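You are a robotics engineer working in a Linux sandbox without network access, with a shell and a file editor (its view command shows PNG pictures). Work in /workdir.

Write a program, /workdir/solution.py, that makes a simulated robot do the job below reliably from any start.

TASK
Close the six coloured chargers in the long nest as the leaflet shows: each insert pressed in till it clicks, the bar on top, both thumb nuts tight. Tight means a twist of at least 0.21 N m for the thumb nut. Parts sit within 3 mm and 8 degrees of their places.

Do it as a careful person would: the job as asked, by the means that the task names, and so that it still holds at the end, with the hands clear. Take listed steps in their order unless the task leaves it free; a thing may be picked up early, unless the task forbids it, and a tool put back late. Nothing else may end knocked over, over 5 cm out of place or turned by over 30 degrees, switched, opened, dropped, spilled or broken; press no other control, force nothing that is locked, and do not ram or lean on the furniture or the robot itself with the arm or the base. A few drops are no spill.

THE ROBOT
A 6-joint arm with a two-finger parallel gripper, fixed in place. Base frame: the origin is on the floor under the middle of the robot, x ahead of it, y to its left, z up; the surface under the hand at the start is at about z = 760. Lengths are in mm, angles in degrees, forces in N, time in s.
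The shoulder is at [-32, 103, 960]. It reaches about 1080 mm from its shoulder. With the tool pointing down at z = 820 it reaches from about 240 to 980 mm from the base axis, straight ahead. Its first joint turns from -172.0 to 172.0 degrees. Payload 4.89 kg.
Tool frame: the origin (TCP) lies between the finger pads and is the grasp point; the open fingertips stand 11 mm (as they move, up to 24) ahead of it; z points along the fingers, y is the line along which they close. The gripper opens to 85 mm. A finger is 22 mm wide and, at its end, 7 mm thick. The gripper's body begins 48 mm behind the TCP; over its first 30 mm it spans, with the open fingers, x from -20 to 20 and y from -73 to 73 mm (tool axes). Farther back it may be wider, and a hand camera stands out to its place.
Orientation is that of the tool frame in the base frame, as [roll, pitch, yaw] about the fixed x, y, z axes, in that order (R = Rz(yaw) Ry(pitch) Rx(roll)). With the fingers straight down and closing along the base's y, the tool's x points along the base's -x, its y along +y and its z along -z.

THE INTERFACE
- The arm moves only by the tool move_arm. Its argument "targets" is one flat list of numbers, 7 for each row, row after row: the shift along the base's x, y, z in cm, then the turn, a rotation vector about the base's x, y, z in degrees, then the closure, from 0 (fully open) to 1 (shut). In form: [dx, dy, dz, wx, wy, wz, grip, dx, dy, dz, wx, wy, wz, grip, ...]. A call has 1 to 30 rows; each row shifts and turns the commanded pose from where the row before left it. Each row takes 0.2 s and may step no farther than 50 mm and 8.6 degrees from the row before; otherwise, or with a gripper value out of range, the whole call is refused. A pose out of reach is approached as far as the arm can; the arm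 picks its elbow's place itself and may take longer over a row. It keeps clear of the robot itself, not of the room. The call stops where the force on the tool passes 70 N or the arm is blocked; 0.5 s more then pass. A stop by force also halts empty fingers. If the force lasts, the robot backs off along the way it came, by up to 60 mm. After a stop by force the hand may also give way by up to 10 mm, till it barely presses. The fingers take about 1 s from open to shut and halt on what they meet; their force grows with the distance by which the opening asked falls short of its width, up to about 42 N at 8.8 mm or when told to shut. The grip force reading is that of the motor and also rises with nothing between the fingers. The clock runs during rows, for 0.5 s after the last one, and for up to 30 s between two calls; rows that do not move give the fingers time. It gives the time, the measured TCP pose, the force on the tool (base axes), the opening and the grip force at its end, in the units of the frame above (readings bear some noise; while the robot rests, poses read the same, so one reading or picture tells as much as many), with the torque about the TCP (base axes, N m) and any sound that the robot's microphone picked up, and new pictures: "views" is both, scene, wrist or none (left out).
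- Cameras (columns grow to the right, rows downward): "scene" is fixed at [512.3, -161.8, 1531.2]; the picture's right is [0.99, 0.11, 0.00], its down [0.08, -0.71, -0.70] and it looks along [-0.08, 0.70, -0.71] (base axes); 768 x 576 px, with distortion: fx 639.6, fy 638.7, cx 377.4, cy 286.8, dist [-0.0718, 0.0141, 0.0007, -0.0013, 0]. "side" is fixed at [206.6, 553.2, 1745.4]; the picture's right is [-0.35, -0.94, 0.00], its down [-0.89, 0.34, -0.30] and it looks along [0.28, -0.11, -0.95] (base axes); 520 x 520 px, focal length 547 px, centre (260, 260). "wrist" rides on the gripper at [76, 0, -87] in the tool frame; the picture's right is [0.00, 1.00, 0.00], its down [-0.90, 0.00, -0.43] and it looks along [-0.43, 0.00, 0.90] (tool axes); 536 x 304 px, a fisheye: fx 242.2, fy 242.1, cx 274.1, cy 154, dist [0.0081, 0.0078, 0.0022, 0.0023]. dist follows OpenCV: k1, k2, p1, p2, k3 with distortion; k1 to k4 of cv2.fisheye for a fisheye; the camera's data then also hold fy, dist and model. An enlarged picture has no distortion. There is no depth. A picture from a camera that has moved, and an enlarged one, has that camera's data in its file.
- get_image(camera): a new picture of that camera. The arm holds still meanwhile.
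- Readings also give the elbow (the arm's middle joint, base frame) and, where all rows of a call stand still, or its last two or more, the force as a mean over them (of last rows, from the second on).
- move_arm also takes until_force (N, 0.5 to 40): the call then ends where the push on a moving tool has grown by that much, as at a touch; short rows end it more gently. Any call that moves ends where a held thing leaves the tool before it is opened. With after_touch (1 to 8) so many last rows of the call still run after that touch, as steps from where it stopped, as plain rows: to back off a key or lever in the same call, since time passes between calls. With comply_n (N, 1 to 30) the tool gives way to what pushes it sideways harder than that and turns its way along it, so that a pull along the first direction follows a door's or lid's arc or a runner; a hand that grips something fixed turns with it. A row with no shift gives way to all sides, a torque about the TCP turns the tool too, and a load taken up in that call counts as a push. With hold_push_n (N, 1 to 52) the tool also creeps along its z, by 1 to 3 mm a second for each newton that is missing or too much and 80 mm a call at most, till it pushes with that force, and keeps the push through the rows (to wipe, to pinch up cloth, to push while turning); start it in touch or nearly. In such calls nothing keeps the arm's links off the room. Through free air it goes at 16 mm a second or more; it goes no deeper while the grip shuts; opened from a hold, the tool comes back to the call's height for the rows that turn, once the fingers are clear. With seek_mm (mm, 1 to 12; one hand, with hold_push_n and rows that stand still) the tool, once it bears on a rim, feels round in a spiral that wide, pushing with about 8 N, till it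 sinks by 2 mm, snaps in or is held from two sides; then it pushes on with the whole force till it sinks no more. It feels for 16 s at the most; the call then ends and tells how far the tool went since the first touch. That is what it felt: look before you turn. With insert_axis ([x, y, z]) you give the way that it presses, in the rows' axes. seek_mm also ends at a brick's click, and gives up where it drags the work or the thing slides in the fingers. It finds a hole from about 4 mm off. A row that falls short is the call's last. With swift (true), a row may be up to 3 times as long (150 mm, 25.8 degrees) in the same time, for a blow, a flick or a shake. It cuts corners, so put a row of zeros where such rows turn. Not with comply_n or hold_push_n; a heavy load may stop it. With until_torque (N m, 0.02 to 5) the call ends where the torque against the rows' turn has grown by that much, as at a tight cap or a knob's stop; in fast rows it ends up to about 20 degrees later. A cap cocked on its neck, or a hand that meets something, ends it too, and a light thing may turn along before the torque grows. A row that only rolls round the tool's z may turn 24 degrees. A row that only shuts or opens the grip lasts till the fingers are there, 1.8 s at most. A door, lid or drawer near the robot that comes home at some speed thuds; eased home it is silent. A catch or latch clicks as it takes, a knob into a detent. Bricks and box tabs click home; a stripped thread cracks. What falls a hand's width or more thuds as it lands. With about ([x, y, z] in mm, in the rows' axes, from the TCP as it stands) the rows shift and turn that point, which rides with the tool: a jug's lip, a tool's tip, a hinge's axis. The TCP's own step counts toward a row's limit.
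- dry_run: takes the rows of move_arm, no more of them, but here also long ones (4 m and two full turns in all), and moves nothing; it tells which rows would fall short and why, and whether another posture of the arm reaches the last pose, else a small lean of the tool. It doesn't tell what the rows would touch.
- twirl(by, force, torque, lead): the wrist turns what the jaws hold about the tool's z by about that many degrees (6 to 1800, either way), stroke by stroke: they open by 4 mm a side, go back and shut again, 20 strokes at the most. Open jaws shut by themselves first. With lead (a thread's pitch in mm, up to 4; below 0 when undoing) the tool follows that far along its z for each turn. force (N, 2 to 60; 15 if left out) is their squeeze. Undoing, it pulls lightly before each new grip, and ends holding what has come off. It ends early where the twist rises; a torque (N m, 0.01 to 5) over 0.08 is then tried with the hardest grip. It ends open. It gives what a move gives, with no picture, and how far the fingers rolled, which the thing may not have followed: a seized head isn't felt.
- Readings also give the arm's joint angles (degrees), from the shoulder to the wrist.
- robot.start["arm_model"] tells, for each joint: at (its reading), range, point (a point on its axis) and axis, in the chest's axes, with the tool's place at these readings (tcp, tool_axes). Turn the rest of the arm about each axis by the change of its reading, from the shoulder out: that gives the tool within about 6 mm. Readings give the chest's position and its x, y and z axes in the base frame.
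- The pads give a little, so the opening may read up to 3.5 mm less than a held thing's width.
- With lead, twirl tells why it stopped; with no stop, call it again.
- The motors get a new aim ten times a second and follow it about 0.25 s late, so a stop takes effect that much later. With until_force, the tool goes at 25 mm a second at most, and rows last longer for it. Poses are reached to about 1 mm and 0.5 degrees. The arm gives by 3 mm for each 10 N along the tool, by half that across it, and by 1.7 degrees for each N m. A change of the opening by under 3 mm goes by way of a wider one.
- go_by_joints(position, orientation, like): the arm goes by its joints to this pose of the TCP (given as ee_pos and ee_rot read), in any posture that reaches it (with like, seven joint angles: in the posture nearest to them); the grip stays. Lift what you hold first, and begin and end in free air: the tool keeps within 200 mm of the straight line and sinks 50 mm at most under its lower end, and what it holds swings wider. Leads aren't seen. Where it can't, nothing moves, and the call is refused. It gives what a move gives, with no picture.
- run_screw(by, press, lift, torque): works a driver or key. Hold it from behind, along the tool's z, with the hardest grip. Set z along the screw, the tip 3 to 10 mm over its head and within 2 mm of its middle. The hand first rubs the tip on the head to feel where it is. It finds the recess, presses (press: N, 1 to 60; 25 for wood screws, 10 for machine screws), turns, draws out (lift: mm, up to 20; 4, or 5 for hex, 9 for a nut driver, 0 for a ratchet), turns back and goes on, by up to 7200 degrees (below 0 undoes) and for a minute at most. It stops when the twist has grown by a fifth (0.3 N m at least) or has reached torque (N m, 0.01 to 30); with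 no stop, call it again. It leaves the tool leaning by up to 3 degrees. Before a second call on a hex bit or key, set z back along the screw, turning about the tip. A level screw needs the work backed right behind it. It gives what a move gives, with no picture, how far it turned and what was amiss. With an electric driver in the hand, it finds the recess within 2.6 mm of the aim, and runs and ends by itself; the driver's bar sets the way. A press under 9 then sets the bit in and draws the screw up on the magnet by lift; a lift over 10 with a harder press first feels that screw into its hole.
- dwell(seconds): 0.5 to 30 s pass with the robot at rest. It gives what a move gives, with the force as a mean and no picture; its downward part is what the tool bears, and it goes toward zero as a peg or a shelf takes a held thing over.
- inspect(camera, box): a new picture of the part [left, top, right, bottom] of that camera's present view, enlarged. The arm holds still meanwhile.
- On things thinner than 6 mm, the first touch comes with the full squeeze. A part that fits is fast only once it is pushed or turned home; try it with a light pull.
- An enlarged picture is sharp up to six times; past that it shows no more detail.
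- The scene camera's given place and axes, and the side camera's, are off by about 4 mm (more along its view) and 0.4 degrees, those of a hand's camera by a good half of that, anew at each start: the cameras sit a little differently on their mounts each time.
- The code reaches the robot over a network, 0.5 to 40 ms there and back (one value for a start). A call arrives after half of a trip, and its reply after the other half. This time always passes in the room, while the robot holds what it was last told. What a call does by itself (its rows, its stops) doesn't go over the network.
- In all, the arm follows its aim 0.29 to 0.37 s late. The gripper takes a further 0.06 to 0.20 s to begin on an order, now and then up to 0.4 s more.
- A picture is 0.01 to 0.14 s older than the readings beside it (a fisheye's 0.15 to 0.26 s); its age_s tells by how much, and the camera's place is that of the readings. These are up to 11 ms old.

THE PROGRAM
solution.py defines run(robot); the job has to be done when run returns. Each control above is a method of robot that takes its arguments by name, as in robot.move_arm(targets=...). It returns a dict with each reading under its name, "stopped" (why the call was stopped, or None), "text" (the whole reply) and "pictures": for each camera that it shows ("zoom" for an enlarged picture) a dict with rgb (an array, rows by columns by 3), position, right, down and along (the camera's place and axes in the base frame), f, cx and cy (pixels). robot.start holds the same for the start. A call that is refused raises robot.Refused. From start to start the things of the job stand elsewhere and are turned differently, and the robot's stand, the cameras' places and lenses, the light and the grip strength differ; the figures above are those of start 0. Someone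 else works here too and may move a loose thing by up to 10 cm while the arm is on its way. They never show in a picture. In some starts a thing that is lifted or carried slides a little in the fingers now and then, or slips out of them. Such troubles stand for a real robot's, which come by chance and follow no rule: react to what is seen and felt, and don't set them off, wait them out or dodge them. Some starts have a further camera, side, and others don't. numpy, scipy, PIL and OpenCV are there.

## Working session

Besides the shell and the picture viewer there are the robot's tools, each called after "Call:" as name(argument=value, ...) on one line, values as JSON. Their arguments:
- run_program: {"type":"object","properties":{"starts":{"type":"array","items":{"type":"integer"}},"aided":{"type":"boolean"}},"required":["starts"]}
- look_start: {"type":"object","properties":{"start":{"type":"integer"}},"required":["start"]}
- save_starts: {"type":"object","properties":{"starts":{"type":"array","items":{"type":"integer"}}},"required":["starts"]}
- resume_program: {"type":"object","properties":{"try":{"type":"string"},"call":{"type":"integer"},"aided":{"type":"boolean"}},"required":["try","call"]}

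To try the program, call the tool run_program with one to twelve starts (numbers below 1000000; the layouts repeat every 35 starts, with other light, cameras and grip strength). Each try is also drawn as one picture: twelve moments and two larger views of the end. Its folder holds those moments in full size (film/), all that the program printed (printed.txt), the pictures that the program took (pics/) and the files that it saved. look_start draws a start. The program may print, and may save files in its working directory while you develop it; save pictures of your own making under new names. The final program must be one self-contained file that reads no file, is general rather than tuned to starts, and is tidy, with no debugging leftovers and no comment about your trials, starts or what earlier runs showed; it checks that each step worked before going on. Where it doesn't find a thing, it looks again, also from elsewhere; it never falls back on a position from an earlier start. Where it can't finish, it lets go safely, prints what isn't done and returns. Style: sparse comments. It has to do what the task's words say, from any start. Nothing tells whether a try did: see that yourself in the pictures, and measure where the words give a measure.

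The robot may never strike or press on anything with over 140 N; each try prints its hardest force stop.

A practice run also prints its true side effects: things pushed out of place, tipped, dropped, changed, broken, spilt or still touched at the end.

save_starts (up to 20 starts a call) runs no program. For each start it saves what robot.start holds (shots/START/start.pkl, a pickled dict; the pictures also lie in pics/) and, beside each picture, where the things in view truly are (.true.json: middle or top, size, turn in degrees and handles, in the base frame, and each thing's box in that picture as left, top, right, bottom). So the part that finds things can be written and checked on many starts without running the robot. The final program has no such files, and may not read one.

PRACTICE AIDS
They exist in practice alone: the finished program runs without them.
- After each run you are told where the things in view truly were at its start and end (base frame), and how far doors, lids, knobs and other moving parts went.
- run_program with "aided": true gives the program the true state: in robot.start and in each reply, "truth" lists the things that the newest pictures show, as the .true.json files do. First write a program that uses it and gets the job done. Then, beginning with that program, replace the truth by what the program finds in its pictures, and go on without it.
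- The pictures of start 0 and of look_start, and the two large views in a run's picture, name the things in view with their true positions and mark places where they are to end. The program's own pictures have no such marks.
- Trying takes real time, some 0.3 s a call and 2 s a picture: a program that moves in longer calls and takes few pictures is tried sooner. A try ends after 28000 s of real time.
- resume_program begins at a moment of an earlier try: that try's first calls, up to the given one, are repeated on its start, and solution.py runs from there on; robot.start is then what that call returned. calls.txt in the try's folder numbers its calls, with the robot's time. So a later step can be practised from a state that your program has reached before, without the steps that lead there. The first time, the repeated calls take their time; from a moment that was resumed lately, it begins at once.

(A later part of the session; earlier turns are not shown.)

```bash
cd /workdir; cat src/a_head.py src/b_arm.py src/c_view.py
```

```text
"""Close six chargers in the long nest: casings, inserts, clamp bar, thumb nuts."""
import contextlib
import copy
import itertools

import cv2
import numpy as np
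from scipy import ndimage
from scipy.spatial.transform import Rotation

BENCH = 760.0
X, Y, UP = np.eye(3)
UPRIGHT = np.eye(4)


class Trouble(Exception):
    """A step did not work."""


def first(items):
    return items[0]


def unit(v):
    v = np.asarray(v, float)
    return v / (np.linalg.norm(v, axis=-1, keepdims=True) + 1e-12)


def norm(v):
    return np.linalg.norm(v, axis=-1)


def dot(a, b):
    return np.sum(a * b, axis=-1)


def frame(at=(0, 0, 0), turn=(0, 0, 0)):
    """Poses from places and rotation vectors in degrees."""
    at, turn = np.broadcast_arrays(np.asarray(at, float), np.asarray(turn, float))
    T = np.zeros(at.shape[:-1] + (4, 4))
    T[..., :3, :3] = Rotation.from_rotvec(np.radians(turn.reshape(-1, 3))).as_matrix().reshape(T[..., :3, :3].shape)
    T[..., :3, 3] = at
    T[..., 3, 3] = 1
    return T


def shift(x=0.0, y=0.0, z=0.0):
    return frame(np.stack(np.broadcast_arrays(x, y, z), -1))


def rot(axis, degrees):
    return frame(turn=np.multiply.outer(degrees, np.eye(3)['xyz'.index(axis)]))


def inv(T):
    return np.linalg.inv(T)


def place(T):
    return T[..., :3, 3]


def axis(T, name):
    return T[..., :3, 'xyz'.index(name)]


def apply(T, points):
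    return points @ np.swapaxes(T[..., :3, :3], -1, -2) + (place(T)[..., None, :] if np.ndim(points) > 1 else place(T))


def turn_of(R):
    return Rotation.from_matrix(R[..., :3, :3]).as_rotvec(degrees=True)


def angle(a, b):
    return np.degrees(np.arccos(np.clip(dot(unit(a), unit(b)), -1, 1)))


def heading(v):
    return np.degrees(np.arctan2(v[..., 1], v[..., 0]))


def skew_of(T):
    """The yaw of something that is the same both ways round."""
    return (heading(axis(T, 'x')) + 90) % 180 - 90


def raised(T, height):
    return shift(z=height) @ T


def about(point, turn):
    return frame(point, turn) @ frame(-np.asarray(point, float))


def flat(x, y, z, yaw):
    return shift(x, y, z) @ rot('z', yaw)


def span(limit, step):
    return np.arange(-limit, limit + step / 2, step)


def grid(*ranges):
    return np.stack(np.meshgrid(*ranges, indexing='ij'), -1).reshape(-1, len(ranges)).astype(float)


# ---------------------------------------------------------------- arm

TOOL_DOWN = rot('y', 180)
MAX_OPENING = 85.0


def tip_ahead(opening):
    """How far the fingertips stand ahead of the TCP."""
    return np.sqrt(57.5 ** 2 - (opening / 2 - 5.5) ** 2) - 33.0


class Arm:
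    def __init__(self, robot):
        self.robot = robot
        self.closure = 0.0
        self.sounds = []
        self.read(robot.start)
        self.aim, self.checks = self.pose.copy(), 0
        model = robot.start['arm_model']
        points = np.array(model['point']) + robot.start['chest position']
        side = unit(model['axis'][1])
        in_plane = points - np.outer(points @ side, side)
        self.base = points[0]
        self.upper, self.fore = norm(in_plane[3] - in_plane[1]), norm(in_plane[4] - in_plane[3])
        self.offset = (points[5] - points[0]) @ side
        self.knuckle = abs((points[6] - points[5]) @ unit(model['axis'][5]))
        self.hand = norm(np.cross(np.array(model['tcp']) - model['point'][5], unit(model['axis'][5])))

    def read(self, reply):
        note(reply=reply, aim=getattr(self, 'aim', None))
        self.pose = frame(reply['ee_pos'])
        self.pose[:3, :3] = Rotation.from_euler('xyz', reply['ee_rot'], degrees=True).as_matrix()
        self.opening = reply['width']
        if reply.get('heard'):
            self.sounds.append(str(reply['heard']))
        return reply

    def reset_aim(self):
        self.aim, self.checks = self.pose.copy(), 0

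    def wrist(self, at, along):
        """The centres of the three wrist joints, from the tool inwards, and the second one's axis."""
        centre = at - self.hand * along
        out = centre - self.base
        bearing = np.arctan2(out[..., 1], out[..., 0]) - np.arcsin(self.offset / np.maximum(norm(out[..., :2]), 140))
        side = np.stack([-np.sin(bearing), np.cos(bearing), 0 * bearing], -1)
        link = unit(np.cross(along, side))
        return np.stack([centre, centre - self.knuckle * link, centre - self.knuckle * link - self.offset * side], -2), link

    def posture(self, T):
        """How far the arm is short of its full stretch, and the last joint's angle."""
        centres, link = self.wrist(place(T), axis(T, 'z'))
        back = -axis(T, 'x')
        return (self.upper + self.fore - norm(centres[..., 2, :] - self.base),
                np.degrees(np.arctan2(dot(np.cross(link, back), axis(T, 'z')), dot(link, back))))

    def reaches(self, T, margin=3.0):
        """Whether the pose is in reach, with the wrist and the upper arm clear of the robot's body."""
        slack, roll = self.posture(T)
        out = self.wrist(place(T), axis(T, 'z'))[0][..., 2, :] - self.base
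        bend = (self.upper ** 2 + dot(out, out) - self.fore ** 2) / (2 * self.upper * norm(out))
        clear = (norm(out[..., :2]) > 195) & (np.degrees(np.arccos(np.clip(bend, -1, 1))) < angle(out, UP) + 8)
        return (slack > margin) & clear & (np.abs(roll) < 171 - margin)

    def eased(self, T):
        """The pose, leaned towards the base as far as it takes to reach it."""
        if self.posture(T)[0] > 3:
            return T
        across = unit(np.cross(place(T) - self.base, UP))
        poses = frame(place(T), np.outer(np.arange(0, 45, 0.25), across)) @ frame(-place(T)) @ T
        return poses[np.argmax(self.posture(poses)[0] > 3)]

    def pose_at(self, at, along, roll):
        link = self.wrist(at, along)[1]
        roll = np.radians(roll)[..., None]
        x = -(np.cos(roll) * link + np.sin(roll) * np.cross(along, link))
        T = frame(at)
        T[..., :3, :3] = np.stack(np.broadcast_arrays(x, np.cross(along, x), along), -1)
        return T

    def path(self, start, goal, step=45.0, swing=8.0):
        """Poses along a straight line, with the last joint turning inside its range."""
        rolls = self.posture(np.stack([start, goal]))[1]
        count = max(1, int(np.ceil(norm(place(goal) - place(start)) / step)))
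        while True:
            s = np.linspace(0, 1, count + 1)[:, None]
            poses = self.pose_at(place(start) * (1 - s) + place(goal) * s,
                                 unit(axis(start, 'z') * (1 - s) + axis(goal, 'z') * s),
                                 rolls[0] + (rolls[1] - rolls[0]) * s[:, 0])
            if norm(turn_of(poses[1:] @ inv(poses[:-1]))).max() <= swing:
                return list(poses[1:])
            count += 1

    def send(self, poses, **options):
        """Runs through the poses; returns why it stopped, if it did."""
        for start in range(0, len(poses), 30):
            rows = []
            for T in poses[start:start + 30]:
                # The controller rounds each row, so the aim is kept by the rounded rows.
                move, turn = (place(T) - place(self.aim)).round(1), turn_of(T @ inv(self.aim)).round(1)
                self.aim = frame(move) @ about(place(self.aim), turn) @ self.aim
                rows += [*move / 10, *turn, self.closure]
            reply = self.read(self.robot.move_arm(targets=[float(v) for v in rows], **options))
            short = 'out of reach' in reply['text'] or norm(place(self.pose) - place(self.aim)) > 15
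            stopped = reply['stopped'] or ('the arm fell short' if short else None)
            if stopped:
                self.reset_aim()
                return stopped
        return None

    def move(self, *goals, step=45.0, rest=0, **options):
        poses = [self.aim]
        for goal in goals:
            for pose in self.path(poses[-1], self.eased(goal), step):
                poses += self.path(poses[-1], self.eased(pose), 48, 8.3)
        return self.send(poses[1:] + poses[-1:] * rest, **options)

    def feel(self, goal, force, step=3.0):
        """Moves slowly until a touch; returns whether there was one."""
        line, checks = np.array([self.aim] + self.path(self.aim, goal, 0.2)), self.checks
        stopped = self.move(goal, step=step, until_force=force)
        if not stopped:
            # Slow moves leave little friction error, so they show where the controller's aim is.
            self.checks += 1
            self.aim = frame((place(self.pose) - place(self.aim)) / (self.checks * np.array([1, 1, 0]) + 1.8)) @ self.aim
        elif "row's line" in stopped:
            self.aim, self.checks = line[norm(place(line) - place(self.pose)).argmin()], checks
        return bool(stopped)

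    def ask(self, opening):
        self.closure = float(np.clip(1 - opening / MAX_OPENING, 0, 1))

    def grip(self, opening):
        self.ask(opening)
        self.send([self.aim])
# ---------------------------------------------------------------- shapes

TINTS = {'pale': (190, 190, 195), 'dark': (55, 55, 55), 'green': (45, 115, 70), 'brass': (200, 165, 85),
         'red': (165, 45, 40), 'yellow': (200, 165, 35), 'blue': (45, 90, 170)}
TONES = list(TINTS)
LOG_TINTS = np.log(np.array(list(TINTS.values())) + 10.0)
BRIGHTER = unit([1, 1, 1])
AGAINST = unit(LOG_TINTS[:, None] - LOG_TINTS) + np.eye(len(TONES))[..., None] * BRIGHTER
AGAINST_ANY = unit(LOG_TINTS - LOG_TINTS.mean(1, keepdims=True))
AGAINST_ANY[:4] = BRIGHTER, unit([0, -1, -0.5]), unit([-0.3, 1, 0.2]), unit([1, 0.7, 0])


def rounded(length, width, radius=0.0, at=(0, 0), facets=6):
    """Corners of a rounded rectangle, anticlockwise."""
    corners = []
    for k, sign in enumerate(((1, 1), (-1, 1), (-1, -1), (1, -1))):
        t = np.radians(90 * k + np.linspace(0, 90, facets + 1))
        corners += list(np.multiply(sign, [length / 2 - radius, width / 2 - radius])
                        + radius * np.stack([np.cos(t), np.sin(t)], 1))
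    corners = np.array(corners)
    return corners[norm(corners - np.roll(corners, 1, 0)) > 1e-6] + at


def lifted(xy, z):
    return np.c_[xy, np.broadcast_to(z, len(xy))]


def box_planes(low, high, T=UPRIGHT):
    return np.c_[np.r_[np.eye(3), -np.eye(3)], np.r_[-np.array(high), low]] @ inv(T)


def blocked(planes, points, eye):
    """Which points a convex body hides from the eye."""
    near, far = points @ planes[:, :3].T + planes[:, 3] + 0.2, planes[:, :3] @ eye + planes[:, 3] + 0.2
    crossing = near / (near - far + 1e-9)
    enter = np.where(near > 0, np.where(far > 0, 2, crossing), 0).max(1)
    return enter < np.where((far > 0) & (near <= 0), crossing, 1).min(1)


def dull(tone, normal, sight, up):
    """Where brass mirrors the bench rather than the ceiling."""
    return (tone == TONES.index('brass')) & ((2 * dot(normal, sight)[:, None] * normal - sight) @ up < 0.3)


class Shape:
    """Convex blocks, with sample points on their edges and coloured faces."""

    def __init__(self, name, pitch=2.0):
        self.name, self.pitch = name, pitch
        self.blocks, self.corners = [], np.zeros((0, 3))
        self.edges, self.spots = np.zeros((0, 18)), np.zeros((0, 7))

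    def add_edge(self, points, along, face, out, other, tones, sharp, T):
        """An edge between a face and the other one that lies beyond it, towards `out`."""
        columns = [apply(T, points)] + [np.asarray(v, float) @ T[:3, :3].T for v in (along, face, out, other)]
        columns.append([*map(TONES.index, tones), sharp])
        self.edges = np.r_[self.edges, np.hstack([np.broadcast_to(c, points.shape) for c in columns])]

    def add_spots(self, points, normal, tone, T):
        normal = np.broadcast_to(np.asarray(normal) @ T[:3, :3].T, points.shape)
        self.spots = np.r_[self.spots, np.c_[apply(T, points), normal, np.full(len(points), TONES.index(tone))]]

    def around(self, outline):
        steps = np.roll(outline, -1, 0) - outline
        ends = np.cumsum(norm(steps))
        count = max(8, int(ends[-1] / self.pitch))
        s = (np.arange(count) + 0.5) / count * ends[-1]
        k = np.searchsorted(ends, s)
        along = lifted(unit(steps[k]), 0)
        return outline[k] + steps[k] - along[:, :2] * (ends[k] - s)[:, None], along, np.cross(along, UP)

    def within(self, outline, margin=1.0):
        low, high = outline.min(0) + margin, outline.max(0) - margin
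        step = min(1.7 * self.pitch, np.sqrt(np.prod(high - low) / 12))
        points = grid(*(np.linspace(a, b, max(2, int((b - a) / step) + 1)) for a, b in zip(low, high)))
        contour = outline.astype(np.float32)
        return points[[cv2.pointPolygonTest(contour, tuple(p), True) > margin - 0.01 for p in points]]

    def prism(self, outline, bottom, top, tone, side=None, T=UPRIGHT, sharp=True, ends=2):
        side = side or tone
        xy, along, out = self.around(outline)
        for z, face in ((top, UP), (bottom, -UP))[:ends]:
            self.add_edge(lifted(xy, z), along, face, out, out, (tone, side), sharp, T)
            self.add_spots(lifted(self.within(outline), z), face, tone, T)
        normals = np.cross(lifted(unit(np.roll(outline, -1, 0) - outline), 0), UP)
        levels = np.linspace(bottom, top, 2 * max(1, int((top - bottom) / self.pitch)) + 1)[1::2]
        for corner, before, after in zip(outline, np.roll(normals, 1, 0), normals):
            self.add_edge(lifted([corner] * len(levels), levels), UP, before, np.cross(UP, before), after,
                          (side, side), False, T)
        for z in levels[::2]:
            self.add_spots(lifted(xy[::2], z), out[::2], side, T)
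        walls = np.c_[normals, -dot(normals[:, :2], outline)]
        self.blocks.append(np.r_[walls, [[0, 0, 1, -top], [0, 0, -1, bottom]]] @ inv(T))
        self.corners = np.r_[self.corners, apply(T, np.r_[lifted(outline, bottom), lifted(outline, top)])]
        return self

    def patch(self, outline, z, tone, ground, T=UPRIGHT, filled=True):
        """A flat mark or opening on a face."""
        xy, along, out = self.around(outline)
        self.add_edge(lifted(xy, z), along, UP, -out, UP, (ground, tone), True, T)
        contour, local = outline.astype(np.float32), apply(inv(T), self.spots[:, :3])
        self.spots = self.spots[[abs(p[2] - z) > 0.5 or cv2.pointPolygonTest(contour, tuple(p[:2]), True) < -0.8
                                 for p in local]]
        if filled:
            self.add_spots(lifted(self.within(outline), z), UP, tone, T)
        return self

    @property
    def bounds(self):
        return self.corners.min(0), self.corners.max(0)

    @property
    def middle(self):
        return np.mean(self.bounds, 0)

    def contours(self, eye, up):
        """Edges that show from the eye: point, direction, way out, expected change of colour inwards."""
        point, along, face, out, other = np.split(self.edges[:, :15], 5, 1)
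        one, two, sharp = self.edges[:, 15:].astype(int).T
        sight = unit(eye - point)
        one, two = (np.where(dull(*side, sight, up), TONES.index('dark'), side[0]) for side in ((one, face), (two, other)))
        front, beyond = dot(face, sight) > 0, dot(other, sight) > 0
        crease = front & beyond
        wide = np.minimum(dot(face, sight), dot(other, sight)) > 0.15
        keep = np.where(crease, (sharp > 0) & wide, front | beyond)
        keep |= crease & ~wide & (sharp > 0) & (dot(face, sight) > 0.3)
        change = np.where((crease & wide)[:, None], AGAINST[one, two], AGAINST_ANY[np.where(front, one, two)])
        keep[keep] = ~self.hides(point[keep], eye)
        return point[keep], along[keep], np.where(front[:, None], out, face)[keep], change[keep]

    def faces(self, eye, up):
        point, normal, tone = self.spots[:, :3], self.spots[:, 3:6], self.spots[:, 6].astype(int)
        sight = unit(eye - point)
        keep = (dot(normal, sight) > 0.25) & ~dull(tone, normal, sight, up)
        keep[keep] = ~self.hides(point[keep], eye)
        return point[keep], tone[keep]

    def hides(self, points, eye):
        return np.any([blocked(planes, points, eye) for planes in self.blocks], 0)


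def casing_shape(colour):
    """Origin in the mouth; of the pins, only the narrow sides shine."""
    shape = Shape(colour + ' casing').prism(rounded(39.3, 20.4, 10.2), -40, 0, colour)
    shape.patch(rounded(36.3, 17.5, 8.75), 0, colour, colour)
    for x, side in grid([-6.35, 6.35], [1, -1]):
        T = shift(x, 3.15 * side, -48.5) @ rot('x', -90 * side)
        shape.patch(rounded(1.3, 16), 0, 'pale', 'dark', T, filled=False)
        shape.add_spots(grid([0], span(6, 3), [0]), UP, 'pale', T)
    shape.corners = np.r_[shape.corners, lifted(rounded(14, 6), -57)]
    shape.blocks.append(box_planes((-7, -3, -57), (7, 3, -40)))
    return shape


def insert_shape():
    """Origin on the cap; the yellow transformer faces +y, the green board -y."""
    shape = Shape('insert').prism(rounded(37, 15.9, 7.95), -2.9, 0, 'pale', sharp=False)
    shape.patch(rounded(12, 4.8), 0, 'dark', 'pale', filled=False)
    shape.prism(rounded(29.4, 12.5), -35.3, -2.9, 'dark', sharp=False, ends=0)
    shape.prism(rounded(33, 13.3), -36.6, -35.3, 'green', sharp=False)
    shape.patch(rounded(12.8, 12.4, at=(-2.05, 22.75)), 6.25, 'yellow', 'dark', rot('x', -90))
    shape.patch(rounded(27, 31, at=(0, -19)), 6.25, 'green', 'dark', rot('x', 90))
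    shape.corners = np.r_[shape.corners, [[-11, 0, -39.5]]]
    return shape


def nut_shape():
    shape = Shape('thumb nut').prism(rounded(29.2, 29.2, 14.6), -11, 0, 'brass')
    shape.prism(rounded(16, 16, 8), -16, -11, 'brass')
    for z, T in ((0, UPRIGHT), (16, rot('x', 180))):
        shape.patch(rounded(9.2, 9.2, 4.6), z, 'dark', 'brass', T, filled=False)
    return shape


def bar_shape():
    """Origin on top; the edges that show lie a little lower."""
    shape = Shape('bar', 3.0).prism(rounded(320, 26), -12, -2, 'pale')
    for x in (-STUD, STUD):
        shape.patch(rounded(10, 10, 5, (x, 0)), -2, 'dark', 'pale', filled=False)
    return shape


def nest_shape():
    shape = Shape('nest', 4.0).prism(rounded(330, 70, 4, facets=2), -NEST_HEIGHT, 0, 'pale', 'dark')
    shape.edges, shape.spots = shape.edges[shape.edges[:, 2] > -1], shape.spots[shape.spots[:, 2] > -1]
    for x in POCKETS:
        shape.patch(rounded(24.5, 43.3, 12.25, (x, 0)), 0, 'pale', 'pale', filled=False)
    for x in (-STUD, STUD):
        shape.blocks += [box_planes((x - 9, -9, 0), (x + 9, 9, 28)), box_planes((x - 5, -5, 0), (x + 5, 5, 52))]
    return shape


def tray_shape():
    shape = Shape('tray', 8.0).prism(rounded(350, 200, 10, facets=2), -TRAY_HEIGHT, 0, 'dark')
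    for x in TRAY_PITCH * (np.arange(6) - 2.5):
        shape.patch(rounded(15, 34, at=(x, 0)), 0, 'dark', 'dark', filled=False)
        shape.patch(rounded(22, 41, at=(x, -66)), 0, 'dark', 'dark', filled=False)
    return shape


NEST_HEIGHT, TRAY_HEIGHT, TRAY_PITCH, STUD = 41.0, 28.0, 46.0, 142.0
POCKETS = 38.0 * (np.arange(6) - 2.5)
ORDER = ('blue', 'red', 'yellow', 'yellow', 'blue', 'red')
CASINGS = {colour: casing_shape(colour) for colour in ORDER}
INSERT, NUT, BAR, NEST, TRAY = insert_shape(), nut_shape(), bar_shape(), nest_shape(), tray_shape()
LEAFLET = Shape('leaflet', 8.0).prism(rounded(420, 297, at=(0, 148.5)), -3, 0, 'pale')
SCREW_MACHINE = Shape('screw machine', 200.0).prism(rounded(400, 1000, at=(610, 0)), -TRAY_HEIGHT, 450, 'pale')


class Thing:
    def __init__(self, shape, pose):
        self.shape, self.pose, self.score = shape, pose, 1.0

    @property
    def middle(self):
        return apply(self.pose, self.shape.middle)

    @property
    def corners(self):
        return apply(self.pose, self.shape.corners)

    def outlook(self, view):
        """The camera's place and the way up, in the thing's own frame."""
        return apply(inv(self.pose), place(view.camera)), self.pose[2, :3]

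    def hides(self, points, eye):
        back = inv(self.pose)
        return self.shape.hides(apply(back, points), apply(back, eye))

    def takes_in(self, other):
        local, (low, high) = apply(inv(self.pose), other.middle), self.shape.bounds
        return np.all((local > low - 5) & (local < high + 5))


class Rider(Thing):
    """A thing that goes where its carrier goes."""

    def __init__(self, shape, pose, carrier):
        self.carrier = carrier
        super().__init__(shape, pose)

    @property
    def pose(self):
        return self.carrier.pose @ self.local

    @pose.setter
    def pose(self, pose):
        self.local = inv(self.carrier.pose) @ pose


def finger_boxes(opening):
    tip, gap = tip_ahead(opening), opening / 2
    boxes = [((-11, gap, tip - 38), (11, gap + 7, tip)), ((-9, gap, tip - 38), (9, gap + 13, tip - 6)),
             ((-14, gap + 1, tip - 60), (14, gap + 27, tip - 38)), ((-20, 0, -95), (20, 60 + gap / 3, -52))]
    return boxes + [((low[0], -high[1], low[2]), (high[0], -low[1], high[2])) for low, high in boxes]


# ---------------------------------------------------------------- pictures

class Mount:
    """A camera's error of place, shared by its pictures."""

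    def __init__(self):
        self.error = np.eye(4)


def ramp(x, low, high):
    return np.clip((x - low) / (high - low), 0, 1)


def likeness(rgb):
    """How well colours pass for each of the tones."""
    r, g, b = np.moveaxis(np.log(rgb + 10.0), -1, 0)
    light = rgb.max(-1)
    grey = ramp(np.maximum(np.abs(r - g), np.abs(g - b)), 0.4, 0.2)
    golden = ramp(r - g, -0.25, -0.1) * ramp(r - g, 0.55, 0.35)
    glare = 0.7 * ramp(rgb[..., :2].min(-1), 185, 220)
    return np.stack([grey * ramp(light, 60, 130), ramp(g - r, 0.45, 0.2) * ramp(r - b, 0.5, 0.3) * ramp(light, 160, 110),
                     ramp(g - r, 0.1, 0.3) * ramp(g - b, -0.05, 0.08),
                     np.maximum(golden * ramp(r - b, 0.25, 0.45), glare), ramp(r - g, 0.3, 0.55),
                     np.maximum(golden * ramp(g - b, 0.25, 0.6), glare * ramp(g, 5.45, 5.55) / 2),
                     ramp(b - r, 0.25, 0.5) * ramp(b - g, 0.05, 0.2)], -1)


class View:
    def __init__(self, picture, mount, tool=None, opening=0.0):
        self.rgb, self.mount = picture['rgb'], mount
        self.fingers = [box_planes(np.subtract(low, 1), np.add(high, 1), tool) for low, high in finger_boxes(opening + 3)
                        if tool is not None]
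        u, _, vt = np.linalg.svd(np.stack([picture['right'], picture['down'], picture['along']], 1))
        self.given = frame(picture['position'])
        self.given[:3, :3] = u @ vt
        self.focal = np.array([picture['f'], picture.get('fy', picture['f'])])
        self.centre = np.array([picture['cx'], picture['cy']])
        self.model, self.dist = picture.get('model'), picture.get('dist')
        self.size = np.array(self.rgb.shape[1::-1])

    @property
    def camera(self):
        return self.given @ self.mount.error

    def pixels(self, local):
        xy = local[..., :2] / np.maximum(local[..., 2:], 1.0)
        if self.model == 'fisheye':
            r = norm(xy)[..., None] + 1e-9
            t = np.arctan(r)
            xy = xy / r * t * (1 + sum(k * t ** (2 * i + 2) for i, k in enumerate(self.dist)))
        elif self.model:
            r2 = np.minimum(dot(xy, xy), 2.0)[..., None]
            xy = xy * (1 + self.dist[0] * r2 + self.dist[1] * r2 ** 2)
        return xy * self.focal + self.centre

    def project(self, points):
        camera = self.camera
        return self.pixels((points - place(camera)) @ camera[:3, :3])

    def scale(self, point):
        """Pixels per mm."""
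        return self.focal[0] / norm(point - place(self.camera))

    def holds(self, points, border=3):
        uv = self.project(points)
        return np.all((uv > border) & (uv < self.size - 1 - border), -1)

    def shows(self, points, others=()):
        seen, eye = self.holds(points), place(self.camera)
        for planes in self.fingers:
            seen[seen] = ~blocked(planes, points[seen], eye)
        for thing in others:
            seen[seen] = ~thing.hides(points[seen], eye)
        return seen

    def colours(self, uv):
        uv = np.asarray(uv, np.float32)
        return cv2.remap(self.rgb, uv[..., 0], uv[..., 1], cv2.INTER_LINEAR,
                         borderMode=cv2.BORDER_REPLICATE).astype(np.float32)
```

```bash
cd /workdir; cat src/d_fit.py src/e_find.py src/f_space.py
```

```text
# ---------------------------------------------------------------- fitting shapes to pictures

PROFILE = np.linspace(-1, 1, 41)


def edge_strength(step, change):
    """Steps of log colour, weighed against the expected change."""
    size = np.maximum(dot(step, change), 0.3 * norm(step))
    return size ** 2 / (size ** 2 + 0.2 ** 2)


def neighbours(thing, others):
    """The things that can stand in front of this one."""
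    def radius(t):
        return norm(t.shape.corners - t.shape.middle).max()
    return [t for t in others if t is not thing and norm(t.middle - thing.middle) < radius(t) + radius(thing) + 25]


def trace(thing, view, others, reach):
    """The thing's visible edges, and the picture's edge strength across each, out to `reach` mm."""
    points, along, out, change = thing.shape.contours(*thing.outlook(view))
    points, along, out = apply(thing.pose, points), along @ thing.pose[:3, :3].T, out @ thing.pose[:3, :3].T
    seen = view.shows(points, others) & (norm(np.cross(along, unit(points - place(view.camera)))) > 0.25)
    if seen.sum() < 6:
        return None
    points, along, out, change = points[seen], along[seen], out[seen], change[seen]
    uv, scale = view.project(points), view.scale(points.mean(0))
    along = unit(view.project(points + 0.1 * along) - uv)
    across = along[:, ::-1] * [1, -1]
    across *= np.where(dot(across, view.project(points + 0.1 * out) - uv) > 0, 1, -1)[:, None]
    step = reach * scale * (PROFILE[1] - PROFILE[0])
    span = max(1, int(round(1.8 / step)))
    offsets = step * np.arange(-(len(PROFILE) // 2) - span, len(PROFILE) // 2 + span + 1)
    line = uv[:, None] + offsets[:, None] * across[:, None]
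    rgb = (view.colours(line + 0.8 * along[:, None]) + view.colours(line - 0.8 * along[:, None])) / 2
    slope = norm(ndimage.gaussian_filter1d(rgb, max(0.6, 0.7 / step), axis=1, order=1, mode='nearest')) + 1e-3
    crest = (slope / ndimage.maximum_filter1d(slope, 2 * span + 1, axis=1))[:, span:-span] ** 4
    logs = np.log(rgb + 10)
    return points, across / scale, crest * edge_strength(logs[:, :-2 * span] - logs[:, 2 * span:], change[:, None]), scale


def motions(points, basis):
    """How points move for small shifts (mm) and turns (degrees) of a frame."""
    axes = basis[:3, :3].T[:, None]
    return np.concatenate([np.broadcast_to(axes, (3, *points.shape)), np.radians(np.cross(axes, points - place(basis)))])


def best_sample(strength, weight, slopes, reach, spread, rounds=4, count=400):
    """A wide random search for the small motion that puts the most edges on edges."""
    random = np.random.default_rng(0)
    rows, centre, width = np.arange(len(strength)), np.zeros(len(spread)), spread
    for blur in np.geomspace(3, 1, rounds):
        soft = np.pad(ndimage.gaussian_filter1d(ndimage.maximum_filter1d(strength, int(blur) | 1, axis=1), blur, axis=1)
                      * weight[:, None], ((0, 0), (1, 1)), mode='mean')
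        tries = centre + width * random.standard_normal((count, len(spread)))
        tries[0] = centre
        index = np.clip((tries @ slopes.T / reach + 1) * (len(PROFILE) // 2) + 1.5, 0, len(PROFILE) + 1).astype(int)
        merit = soft[rows, index].sum(1) / weight.sum() - 0.002 * np.sum((tries / spread) ** 2, 1)
        best = tries[np.argsort(-merit)[:count // 25]]
        centre, width = best[:4].mean(0), 1.2 * best.std(0)
    return centre


def fit(thing, views, others=(), spread=(2, 2, 2, 3, 3, 3), basis=None, reaches=(4.0, 2.0), mount=None):
    """Moves the thing until its edges lie on those in the views; can also correct the camera's mount."""
    basis = frame(thing.middle) if basis is None else basis
    spread = np.r_[spread, [2.5, 2.5, 2.5, 0.3, 0.3, 0.3] if mount else []] + 1e-3
    others, moved = neighbours(thing, others), np.zeros(len(spread))
    for level, reach in enumerate(reaches):
        strength, weight, slopes = [], [], []
        for view in views:
            traced = trace(thing, view, others, reach)
            if traced:
                points, across, values, scale = traced
                moves = motions(points, basis)
                if mount:
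                    moves = np.r_[moves, -motions(points, view.camera) * (view.mount is mount)]
                slopes.append(dot(view.project(points + 0.1 * moves) - view.project(points), across).T / 0.1)
                strength.append(values)
                weight.append(np.full(len(points), min(scale, 5.0)))
        if not strength:
            break
        strength, weight, slopes = np.concatenate(strength), np.concatenate(weight), np.concatenate(slopes)
        change = best_sample(strength, weight, slopes, reach, spread) if level == 0 else np.zeros(len(spread))
        for width in reach * np.geomspace(0.2, 0.1, 6):
            gap = reach * PROFILE - (slopes @ change)[:, None]
            pull = strength ** 2 * np.exp(-0.5 * (gap / width) ** 2)
            trust = 0.1 * weight ** 2 * pull.max(1)
            target = (pull * gap).sum(1) / (pull.sum(1) + 1e-6)
            change += np.linalg.solve(slopes.T @ (trust[:, None] * slopes) + np.diag(spread ** -2.0),
                                      slopes.T @ (trust * target) - (moved + change) / spread ** 2)
        moved += change
        thing.pose = basis @ frame(change[:3], change[3:6]) @ inv(basis) @ thing.pose
        if mount:
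            mount.error = mount.error @ frame(change[6:9], change[9:])
    return thing


def rating(thing, views, others=(), doubt=10):
    """The share of the thing's visible edges that the views bear out, times that of its colours."""
    others = neighbours(thing, others)
    edges, tones = np.zeros(2), np.zeros((len(TONES), 2))
    for view in views:
        scale = view.scale(thing.middle)
        traced = trace(thing, view, others, 2 * (0.25 + 0.9 / scale))
        if not traced:
            continue
        edges += scale * np.array([traced[2][:, np.abs(PROFILE) <= 0.5].max(1).sum(), len(traced[2])])
        points, tone = thing.shape.faces(*thing.outlook(view))
        points = apply(thing.pose, points)
        seen = view.shows(points, others)
        if seen.any():
            alike = likeness(view.colours(view.project(points[seen])[None])[0])[np.arange(seen.sum()), tone[seen]]
            np.add.at(tones, tone[seen], scale * np.c_[alike, np.ones(len(alike))])
    weight = np.sqrt(tones[:, 1])
    return edges[0] / (edges[1] + doubt) * (weight @ (tones[:, 0] / (tones[:, 1] + 1e-6))) / (weight.sum() + 1e-6)


class Plan:
    """A picture redrawn as seen from above on a level plane, for matching top views of shapes."""

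    def __init__(self, view, centre, half, cell):
        self.view, self.centre, self.cell = view, centre, cell
        self.count = int(half / cell)
        steps = cell * np.arange(-self.count, self.count + 1)
        points = centre + lifted(grid(steps, steps), 0)
        size = (len(steps), len(steps))
        blur = 0.4 * cell * view.scale(centre)
        uv = view.project(points).reshape(*size, 2).astype(np.float32)
        rgb = cv2.remap(cv2.GaussianBlur(view.rgb, (0, 0), blur), uv[..., 0], uv[..., 1], cv2.INTER_LINEAR,
                        borderMode=cv2.BORDER_REPLICATE).astype(np.float32)
        coarse = points.reshape(*size, 3)[4::8, 4::8]
        free = view.shows(coarse.reshape(-1, 3)) | ~view.holds(coarse.reshape(-1, 3))
        self.valid = view.holds(points).reshape(size) & (cv2.resize(np.uint8(free.reshape(coarse.shape[:2])), size) > 0)
        self.tones = likeness(rgb)
        self.slopes = np.array(np.gradient(np.log(np.moveaxis(rgb, -1, 0) + 10), axis=(1, 2))) * 2.5
        self.layers = {}

    def layer(self, key):
        if key not in self.layers:
            if isinstance(key, int):
                values = self.tones[..., key]
            else:
                cos, sin = np.cos(key[0] * np.pi / 8), np.sin(key[0] * np.pi / 8)
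                weights = np.multiply.outer([[-cos, -sin], [sin, -cos]], key[1:])
                inwards, sideways = np.tensordot(np.float32(weights), self.slopes)
                size = np.maximum(inwards - 1.5 * np.abs(sideways), 0) ** 2
                values = cv2.dilate(size / (size + 0.15 ** 2), np.ones((3, 3), np.uint8))
            values = np.pad(np.where(self.valid, np.uint8(values * 100), 20), 80, constant_values=20)
            self.layers[key] = [[values[i::2, j::2].copy() for j in (0, 1)] for i in (0, 1)]
        return self.layers[key]

    def tally(self, points, keys):
        total = np.zeros((self.count, self.count), np.uint16)
        for (i, j), key in zip(np.rint(points[:, :2] / self.cell).astype(int) + 80, keys):
            total += self.layer(key)[i % 2][j % 2][i // 2:i // 2 + self.count, j // 2:j // 2 + self.count]
        return total / np.float32(100 * len(points))

    def matches(self, shape, rest, yaws, count, least):
        """Likely poses of a shape that rests as given, with its top in this plane."""
        up = rest[2, :3]
        (points, _, out, change), (spots, tone) = shape.contours(1e4 * up, up), shape.faces(1e4 * up, up)
        top = apply(rest, shape.corners)[:, 2].max()
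        middle = np.r_[apply(rest, shape.middle)[:2], top]
        some, few = slice(None, None, len(points) // 60 + 1), slice(None, None, len(spots) // 30 + 1)
        best, best_yaw = np.zeros((2, self.count, self.count), np.float32)
        for yaw in yaws:
            T = rot('z', yaw) @ frame(-middle) @ rest
            sectors = np.rint(heading(out[some] @ T[:3, :3].T) / 22.5).astype(int) % 16
            score = self.tally(apply(T, points[some]), [(s, *c) for s, c in zip(sectors, change[some].round(2))])
            score *= self.tally(apply(T, spots[few]), tone[few].tolist())
            best_yaw[score > best] = yaw
            best = np.maximum(best, score)
        peaks = np.argwhere((best == ndimage.maximum_filter(best, 7)) & (best > least))
        peaks = sorted(map(tuple, peaks), key=lambda p: -best[p])[:count]
        return [(best[p], frame(self.centre + self.cell * np.r_[2 * np.array(p) - self.count, 0])
                 @ rot('z', best_yaw[p]) @ frame(-middle) @ rest) for p in peaks]


def better_flip(thing, views, others):
    """An insert or a nut has much the same outline the other way round; a nut's collar shows only faintly."""
    if thing.shape not in (INSERT, NUT):
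        return thing
    turn, lean = (rot('z', 180), 0) if thing.shape is INSERT else (about((0, 0, -5.5), (0, 180, 0)), 0.05)
    return max((thing, Thing(thing.shape, thing.pose @ turn)), key=lambda t: rating(t, views, others) - lean * t.pose[2, 2])


def best_fit(shape, poses, views, others, spread, reaches=(4.0, 2.0), enough=1.0):
    """Fits from each starting pose until one is good enough: (rating, thing)."""
    best = (-1.0, None)
    for pose in poses:
        thing = better_flip(fit(Thing(shape, pose), views, others, spread, reaches=reaches), views, others)
        best = max(best, (rating(thing, views, others), thing), key=first)
        if best[0] > enough:
            break
    return best
# ---------------------------------------------------------------- finding things

HALF_TURN, FULL_TURN = np.arange(0, 180, 10), np.arange(0, 360, 10)
LEVELS = (17, 50, 88)


def ways_to_rest(shape, fallen):
    """Attitude, yaws to try, and the height of the top over the bench for a part on bench, tray, nest or casings."""
    def lying(name, turns, height, yaws=FULL_TURN):
        supports = [0, TRAY_HEIGHT, NEST_HEIGHT] + fallen * [NEST_HEIGHT + 25]
        return [(rot(name, turn), yaws, np.add(height, supports)) for turn in turns]

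    if shape is INSERT:
        return [(UPRIGHT, HALF_TURN, (38, 49, 68))] + lying('x', (87, -87), 16.5) + fallen * lying('y', (87, -87), 37)
    if shape is NUT:
        return ([(UPRIGHT, [0], (16, 42, 57, 97)[:3 + fallen])]
                + fallen * (lying('x', [180], 16, [0]) + lying('x', [90], 29.2)))
    return ([(UPRIGHT, HALF_TURN, (57, 62, 65))] + lying('x', [90], 20.4)
            + fallen * (lying('y', [90], 38) + lying('x', [180], 57, HALF_TURN)))


def on_level(view, point, z):
    eye = place(view.camera)
    return eye + (point - eye) * (z - eye[2]) / (point[2] - eye[2])


def aimed_at(view, z):
    camera = view.camera
    return on_level(view, apply(camera, np.r_[(view.size / 2 - view.centre) / view.focal, 1]), z)


def covers(thing, point, margin=0.0):
    local, corners = apply(inv(thing.pose), point)[..., :2], thing.shape.corners[:, :2]
    return np.all((local > corners.min(0) - margin) & (local < corners.max(0) + margin), -1)


def find_large(shape, height, views, half, others=()):
    """The best match for the tray, the nest or the bar, with its rating."""
    cell = 2.5 if shape is BAR else 3.5
    yaws = np.arange(0, 360 if shape is TRAY else 180, 2.5)
    found = []
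    for view in views:
        plan = Plan(view, aimed_at(view, height), half, cell)
        for _, pose in plan.matches(shape, UPRIGHT, yaws, 3, 0.1):
            thing = fit(Thing(shape, pose), [view], others, (6, 6, 0, 0, 0, 1.5), reaches=(14, 7))
            found.append((rating(thing, [view], others), thing))
    return max(found, key=first, default=(0.0, None))


def find_bar(views, bench, others):
    """The bar, as a list of at most one (rating, thing)."""
    guess = find_large(BAR, bench + TRAY_HEIGHT + 8, views, 220)[1]
    if not guess:
        return []
    levels = [bench + 12, bench + TRAY_HEIGHT + 11, bench + NEST_HEIGHT + 12]
    slid = [raised(guess.pose, z - guess.pose[2, 3]) for z in levels]
    guess = best_fit(BAR, slid, views, others, (4, 4, 4, 1, 2, 2), (14, 5))[1]
    slid = sorted(guess.pose @ shift(span(150, 3)), key=lambda pose: -rating(Thing(BAR, pose), views, others))
    return [best_fit(BAR, slid[:2], views, others, (2, 2, 2, 1, 0.5, 1))]


def sticker_seen(nest, views):
    """How yellow the middle of the nest's -y wall looks, along all of the sticker's length."""
    points = apply(nest, grid(span(34, 2), [-35], [-12, -21.5]))
    shares = [likeness(view.colours(view.project(points)[None])[0])[:, TONES.index('yellow')] * view.shows(points)
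              for view in views if apply(inv(nest), place(view.camera))[1] < -70]
    return np.median(np.max(shares, 0)) if shares else 0.0


def fit_leaflet(leaflet, views, spread, reaches):
    """Fits the paper's outline, with the printed lines closed over."""
    views = [copy.copy(view) for view in views]
    for view in views:
        view.rgb = cv2.morphologyEx(view.rgb, cv2.MORPH_CLOSE, np.ones((5, 5), np.uint8))
    return fit(leaflet, views, (), (spread, spread, 0, 1, 0, spread / 6), leaflet.pose @ rot('x', -60), reaches)


def find_parts(shapes, views, bench, tray, nest, others, fallen):
    """Candidates for the loose parts, as (rating, thing)."""
    guesses = []
    for view, level in itertools.product(views, LEVELS):
        plan = Plan(view, aimed_at(view, bench + level), 0.55 * view.size[0] / view.scale(aimed_at(view, bench)), 1.0)
        for shape in shapes:
            for rest, yaws, tops in ways_to_rest(shape, fallen):
                supports = np.flatnonzero([min(LEVELS, key=lambda z: abs(z - top)) == level for top in tops])
                matches = plan.matches(shape, rest, yaws, 8 if rest is UPRIGHT else 4, 0.3) if len(supports) else []
                for (score, pose), support in itertools.product(matches, supports):
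                    top = np.r_[apply(pose, shape.middle)[:2], bench + level]
                    at = on_level(view, top, bench + tops[support])
                    if min(support, 2) == (2 if covers(nest, at, -3) else 1 if covers(tray, at, -6) else 0):
                        guesses.append((score, Thing(shape, frame(at - top) @ pose)))
    found, tried = [], []
    for _, thing in sorted(guesses, key=lambda g: -g[0]):
        if any(t.shape is thing.shape and norm(t.middle - thing.middle) < 7
               and angle(axis(t.pose, 'z'), axis(thing.pose, 'z')) < 25
               and abs(t.pose[2, 1] - thing.pose[2, 1]) < 0.5 for t in tried):
            continue
        tried.append(Thing(thing.shape, thing.pose))
        near = [view for view in views if view.holds(thing.middle, -10)]
        standing = thing.shape is INSERT and axis(thing.pose, 'z')[2] > 0.5
        tilt = 12 if standing else 3
        fit(thing, near, others, (2, 2, 2, tilt, tilt, 4), frame(place(thing.pose)) if standing else None, (5, 3))
        if standing:
            thing = better_flip(thing, near, others)
        found.append((rating(thing, near, others), thing))
    return found
# ---------------------------------------------------------------- free space

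class Relief:
    """Heights over the bench, in cells of 1 mm, of all that the arm has to keep clear of."""
    SIZE = 1040

    def __init__(self, origin, heights=None):
        self.origin, self.grown = origin, {}
        self.heights = np.zeros((self.SIZE, self.SIZE), np.int16) if heights is None else heights.astype(np.int16)

    def plus(self, things):
        relief = Relief(self.origin, self.heights)
        for thing in things:
            corners = thing.corners[:, :2] - self.origin[:2]
            low, high = np.clip([corners.min(0), corners.max(0) + 2], 0, self.SIZE).astype(int)
            window = relief.heights[low[0]:high[0], low[1]:high[1]]
            cells = grid(*map(np.arange, low, high)).astype(np.float32)
            for planes in thing.shape.blocks:
                planes = np.float32(planes @ inv(thing.pose) @ frame(self.origin))
                slope = np.where(np.abs(planes[:, 2]) < 1e-4, np.float32(1e-4), planes[:, 2])
                levels = -(planes[:, :2] @ cells.T + planes[:, 3:]) / slope[:, None]
                top, bottom = levels[slope > 0].min(0), levels[slope < 0].max(0)
                window[:] = np.maximum(window, np.where(top > bottom, np.clip(top + 0.5, 0, 999), 0).reshape(window.shape))
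        return relief

    def minus(self, thing, margin):
        """Without the low clutter that was this thing."""
        near = cv2.dilate(Relief(self.origin).plus([thing]).heights, np.ones((2 * margin + 1,) * 2, np.uint8)) > 0
        return Relief(self.origin, np.where(near & (self.heights < 50), 0, self.heights))

    def shrunk(self):
        """A hopeful relief, for a last try by touch."""
        return Relief(self.origin - 1.2 * UP, cv2.erode(self.heights, np.ones((5, 5), np.uint8)))

    def under(self, points, margin=0):
        """The height of the highest thing within the margin of each point."""
        if margin not in self.grown:
            square = int(0.42 * margin)
            heights = cv2.dilate(self.heights, np.ones((2 * square + 1,) * 2, np.uint8))
            self.grown[margin] = cv2.dilate(heights, cv2.getStructuringElement(cv2.MORPH_CROSS, (3, 3)),
                                            iterations=margin - square)
        cells = np.clip(points[..., :2] - self.origin[:2] + 0.5, 0, self.SIZE - 1).astype(np.int32)
        return self.grown[margin][cells[..., 0], cells[..., 1]]

    def overlap(self, points, margin=0, over=0.0):
        """How far each set of points has to rise to be clear."""
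        heights = self.under(points, margin)
        return (heights + over * (heights > 0) + self.origin[2] - points[..., 2]).max(-1)


def ground_seen(view, things, bench):
    """For each pixel, the height down to which its ray is free; 255 where it meets something unknown."""
    logs = np.log(cv2.GaussianBlur(view.rgb, (0, 0), 1.0).astype(np.float32) + 10)
    green = logs[..., 1] - logs[..., 0] - 0.5 * np.maximum(logs[..., 2] - logs[..., 1], 0)
    busy = norm(np.concatenate(np.gradient(logs, axis=(0, 1)), -1)) > 0.13
    strange = cv2.morphologyEx(np.uint8((green < 0.17) | busy), cv2.MORPH_CLOSE, np.ones((7, 7), np.uint8))
    ground = 255 * strange
    for thing in things:
        if np.all(apply(inv(view.camera), thing.corners)[:, 2] > 20):
            hull = cv2.convexHull(np.int32(view.project(thing.corners)))
            top = 0 if thing.shape is LEAFLET else int(np.clip(thing.corners[:, 2].max() - bench, 0, 254))
            cv2.polylines(cv2.fillConvexPoly(ground, hull, top), [hull], True, top, 11)
    return ground


def clutter(origin, views, things, before=None):
    """The relief of the other things on the bench: what no view shows to be empty, out of what was there before."""
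    step = 2 if before else 4
    cells = np.arange(0, Relief.SIZE, step) + step // 2
    floor = origin + lifted(grid(cells, cells), 0)
    grounds = [ground_seen(view, things, origin[2]) for view in views]
    heights = np.zeros(len(floor), np.uint8)
    for level in range(4, 45, 6):
        left = np.flatnonzero(before.under(floor) >= level) if before else np.arange(len(floor))
        met = np.full(len(floor), bool(before))
        for view, ground in zip(views, grounds):
            points = floor[left] + level * UP
            seen = view.shows(points)
            u, v = view.project(points[seen]).astype(int).T
            met[left[seen]] |= ground[v, u] == 255
            seen[seen] = ground[v, u] < level
            left = left[~seen]
        heights[left[met[left]]] = level + 3
    for thing in things:
        if thing.shape in (TRAY, NEST):
            heights[covers(thing, floor, 14)] = 0
    heights = ndimage.grey_opening(heights.reshape(len(cells), -1), 2)
    return Relief(origin, np.kron(heights, np.ones((step, step), np.uint8)))
```

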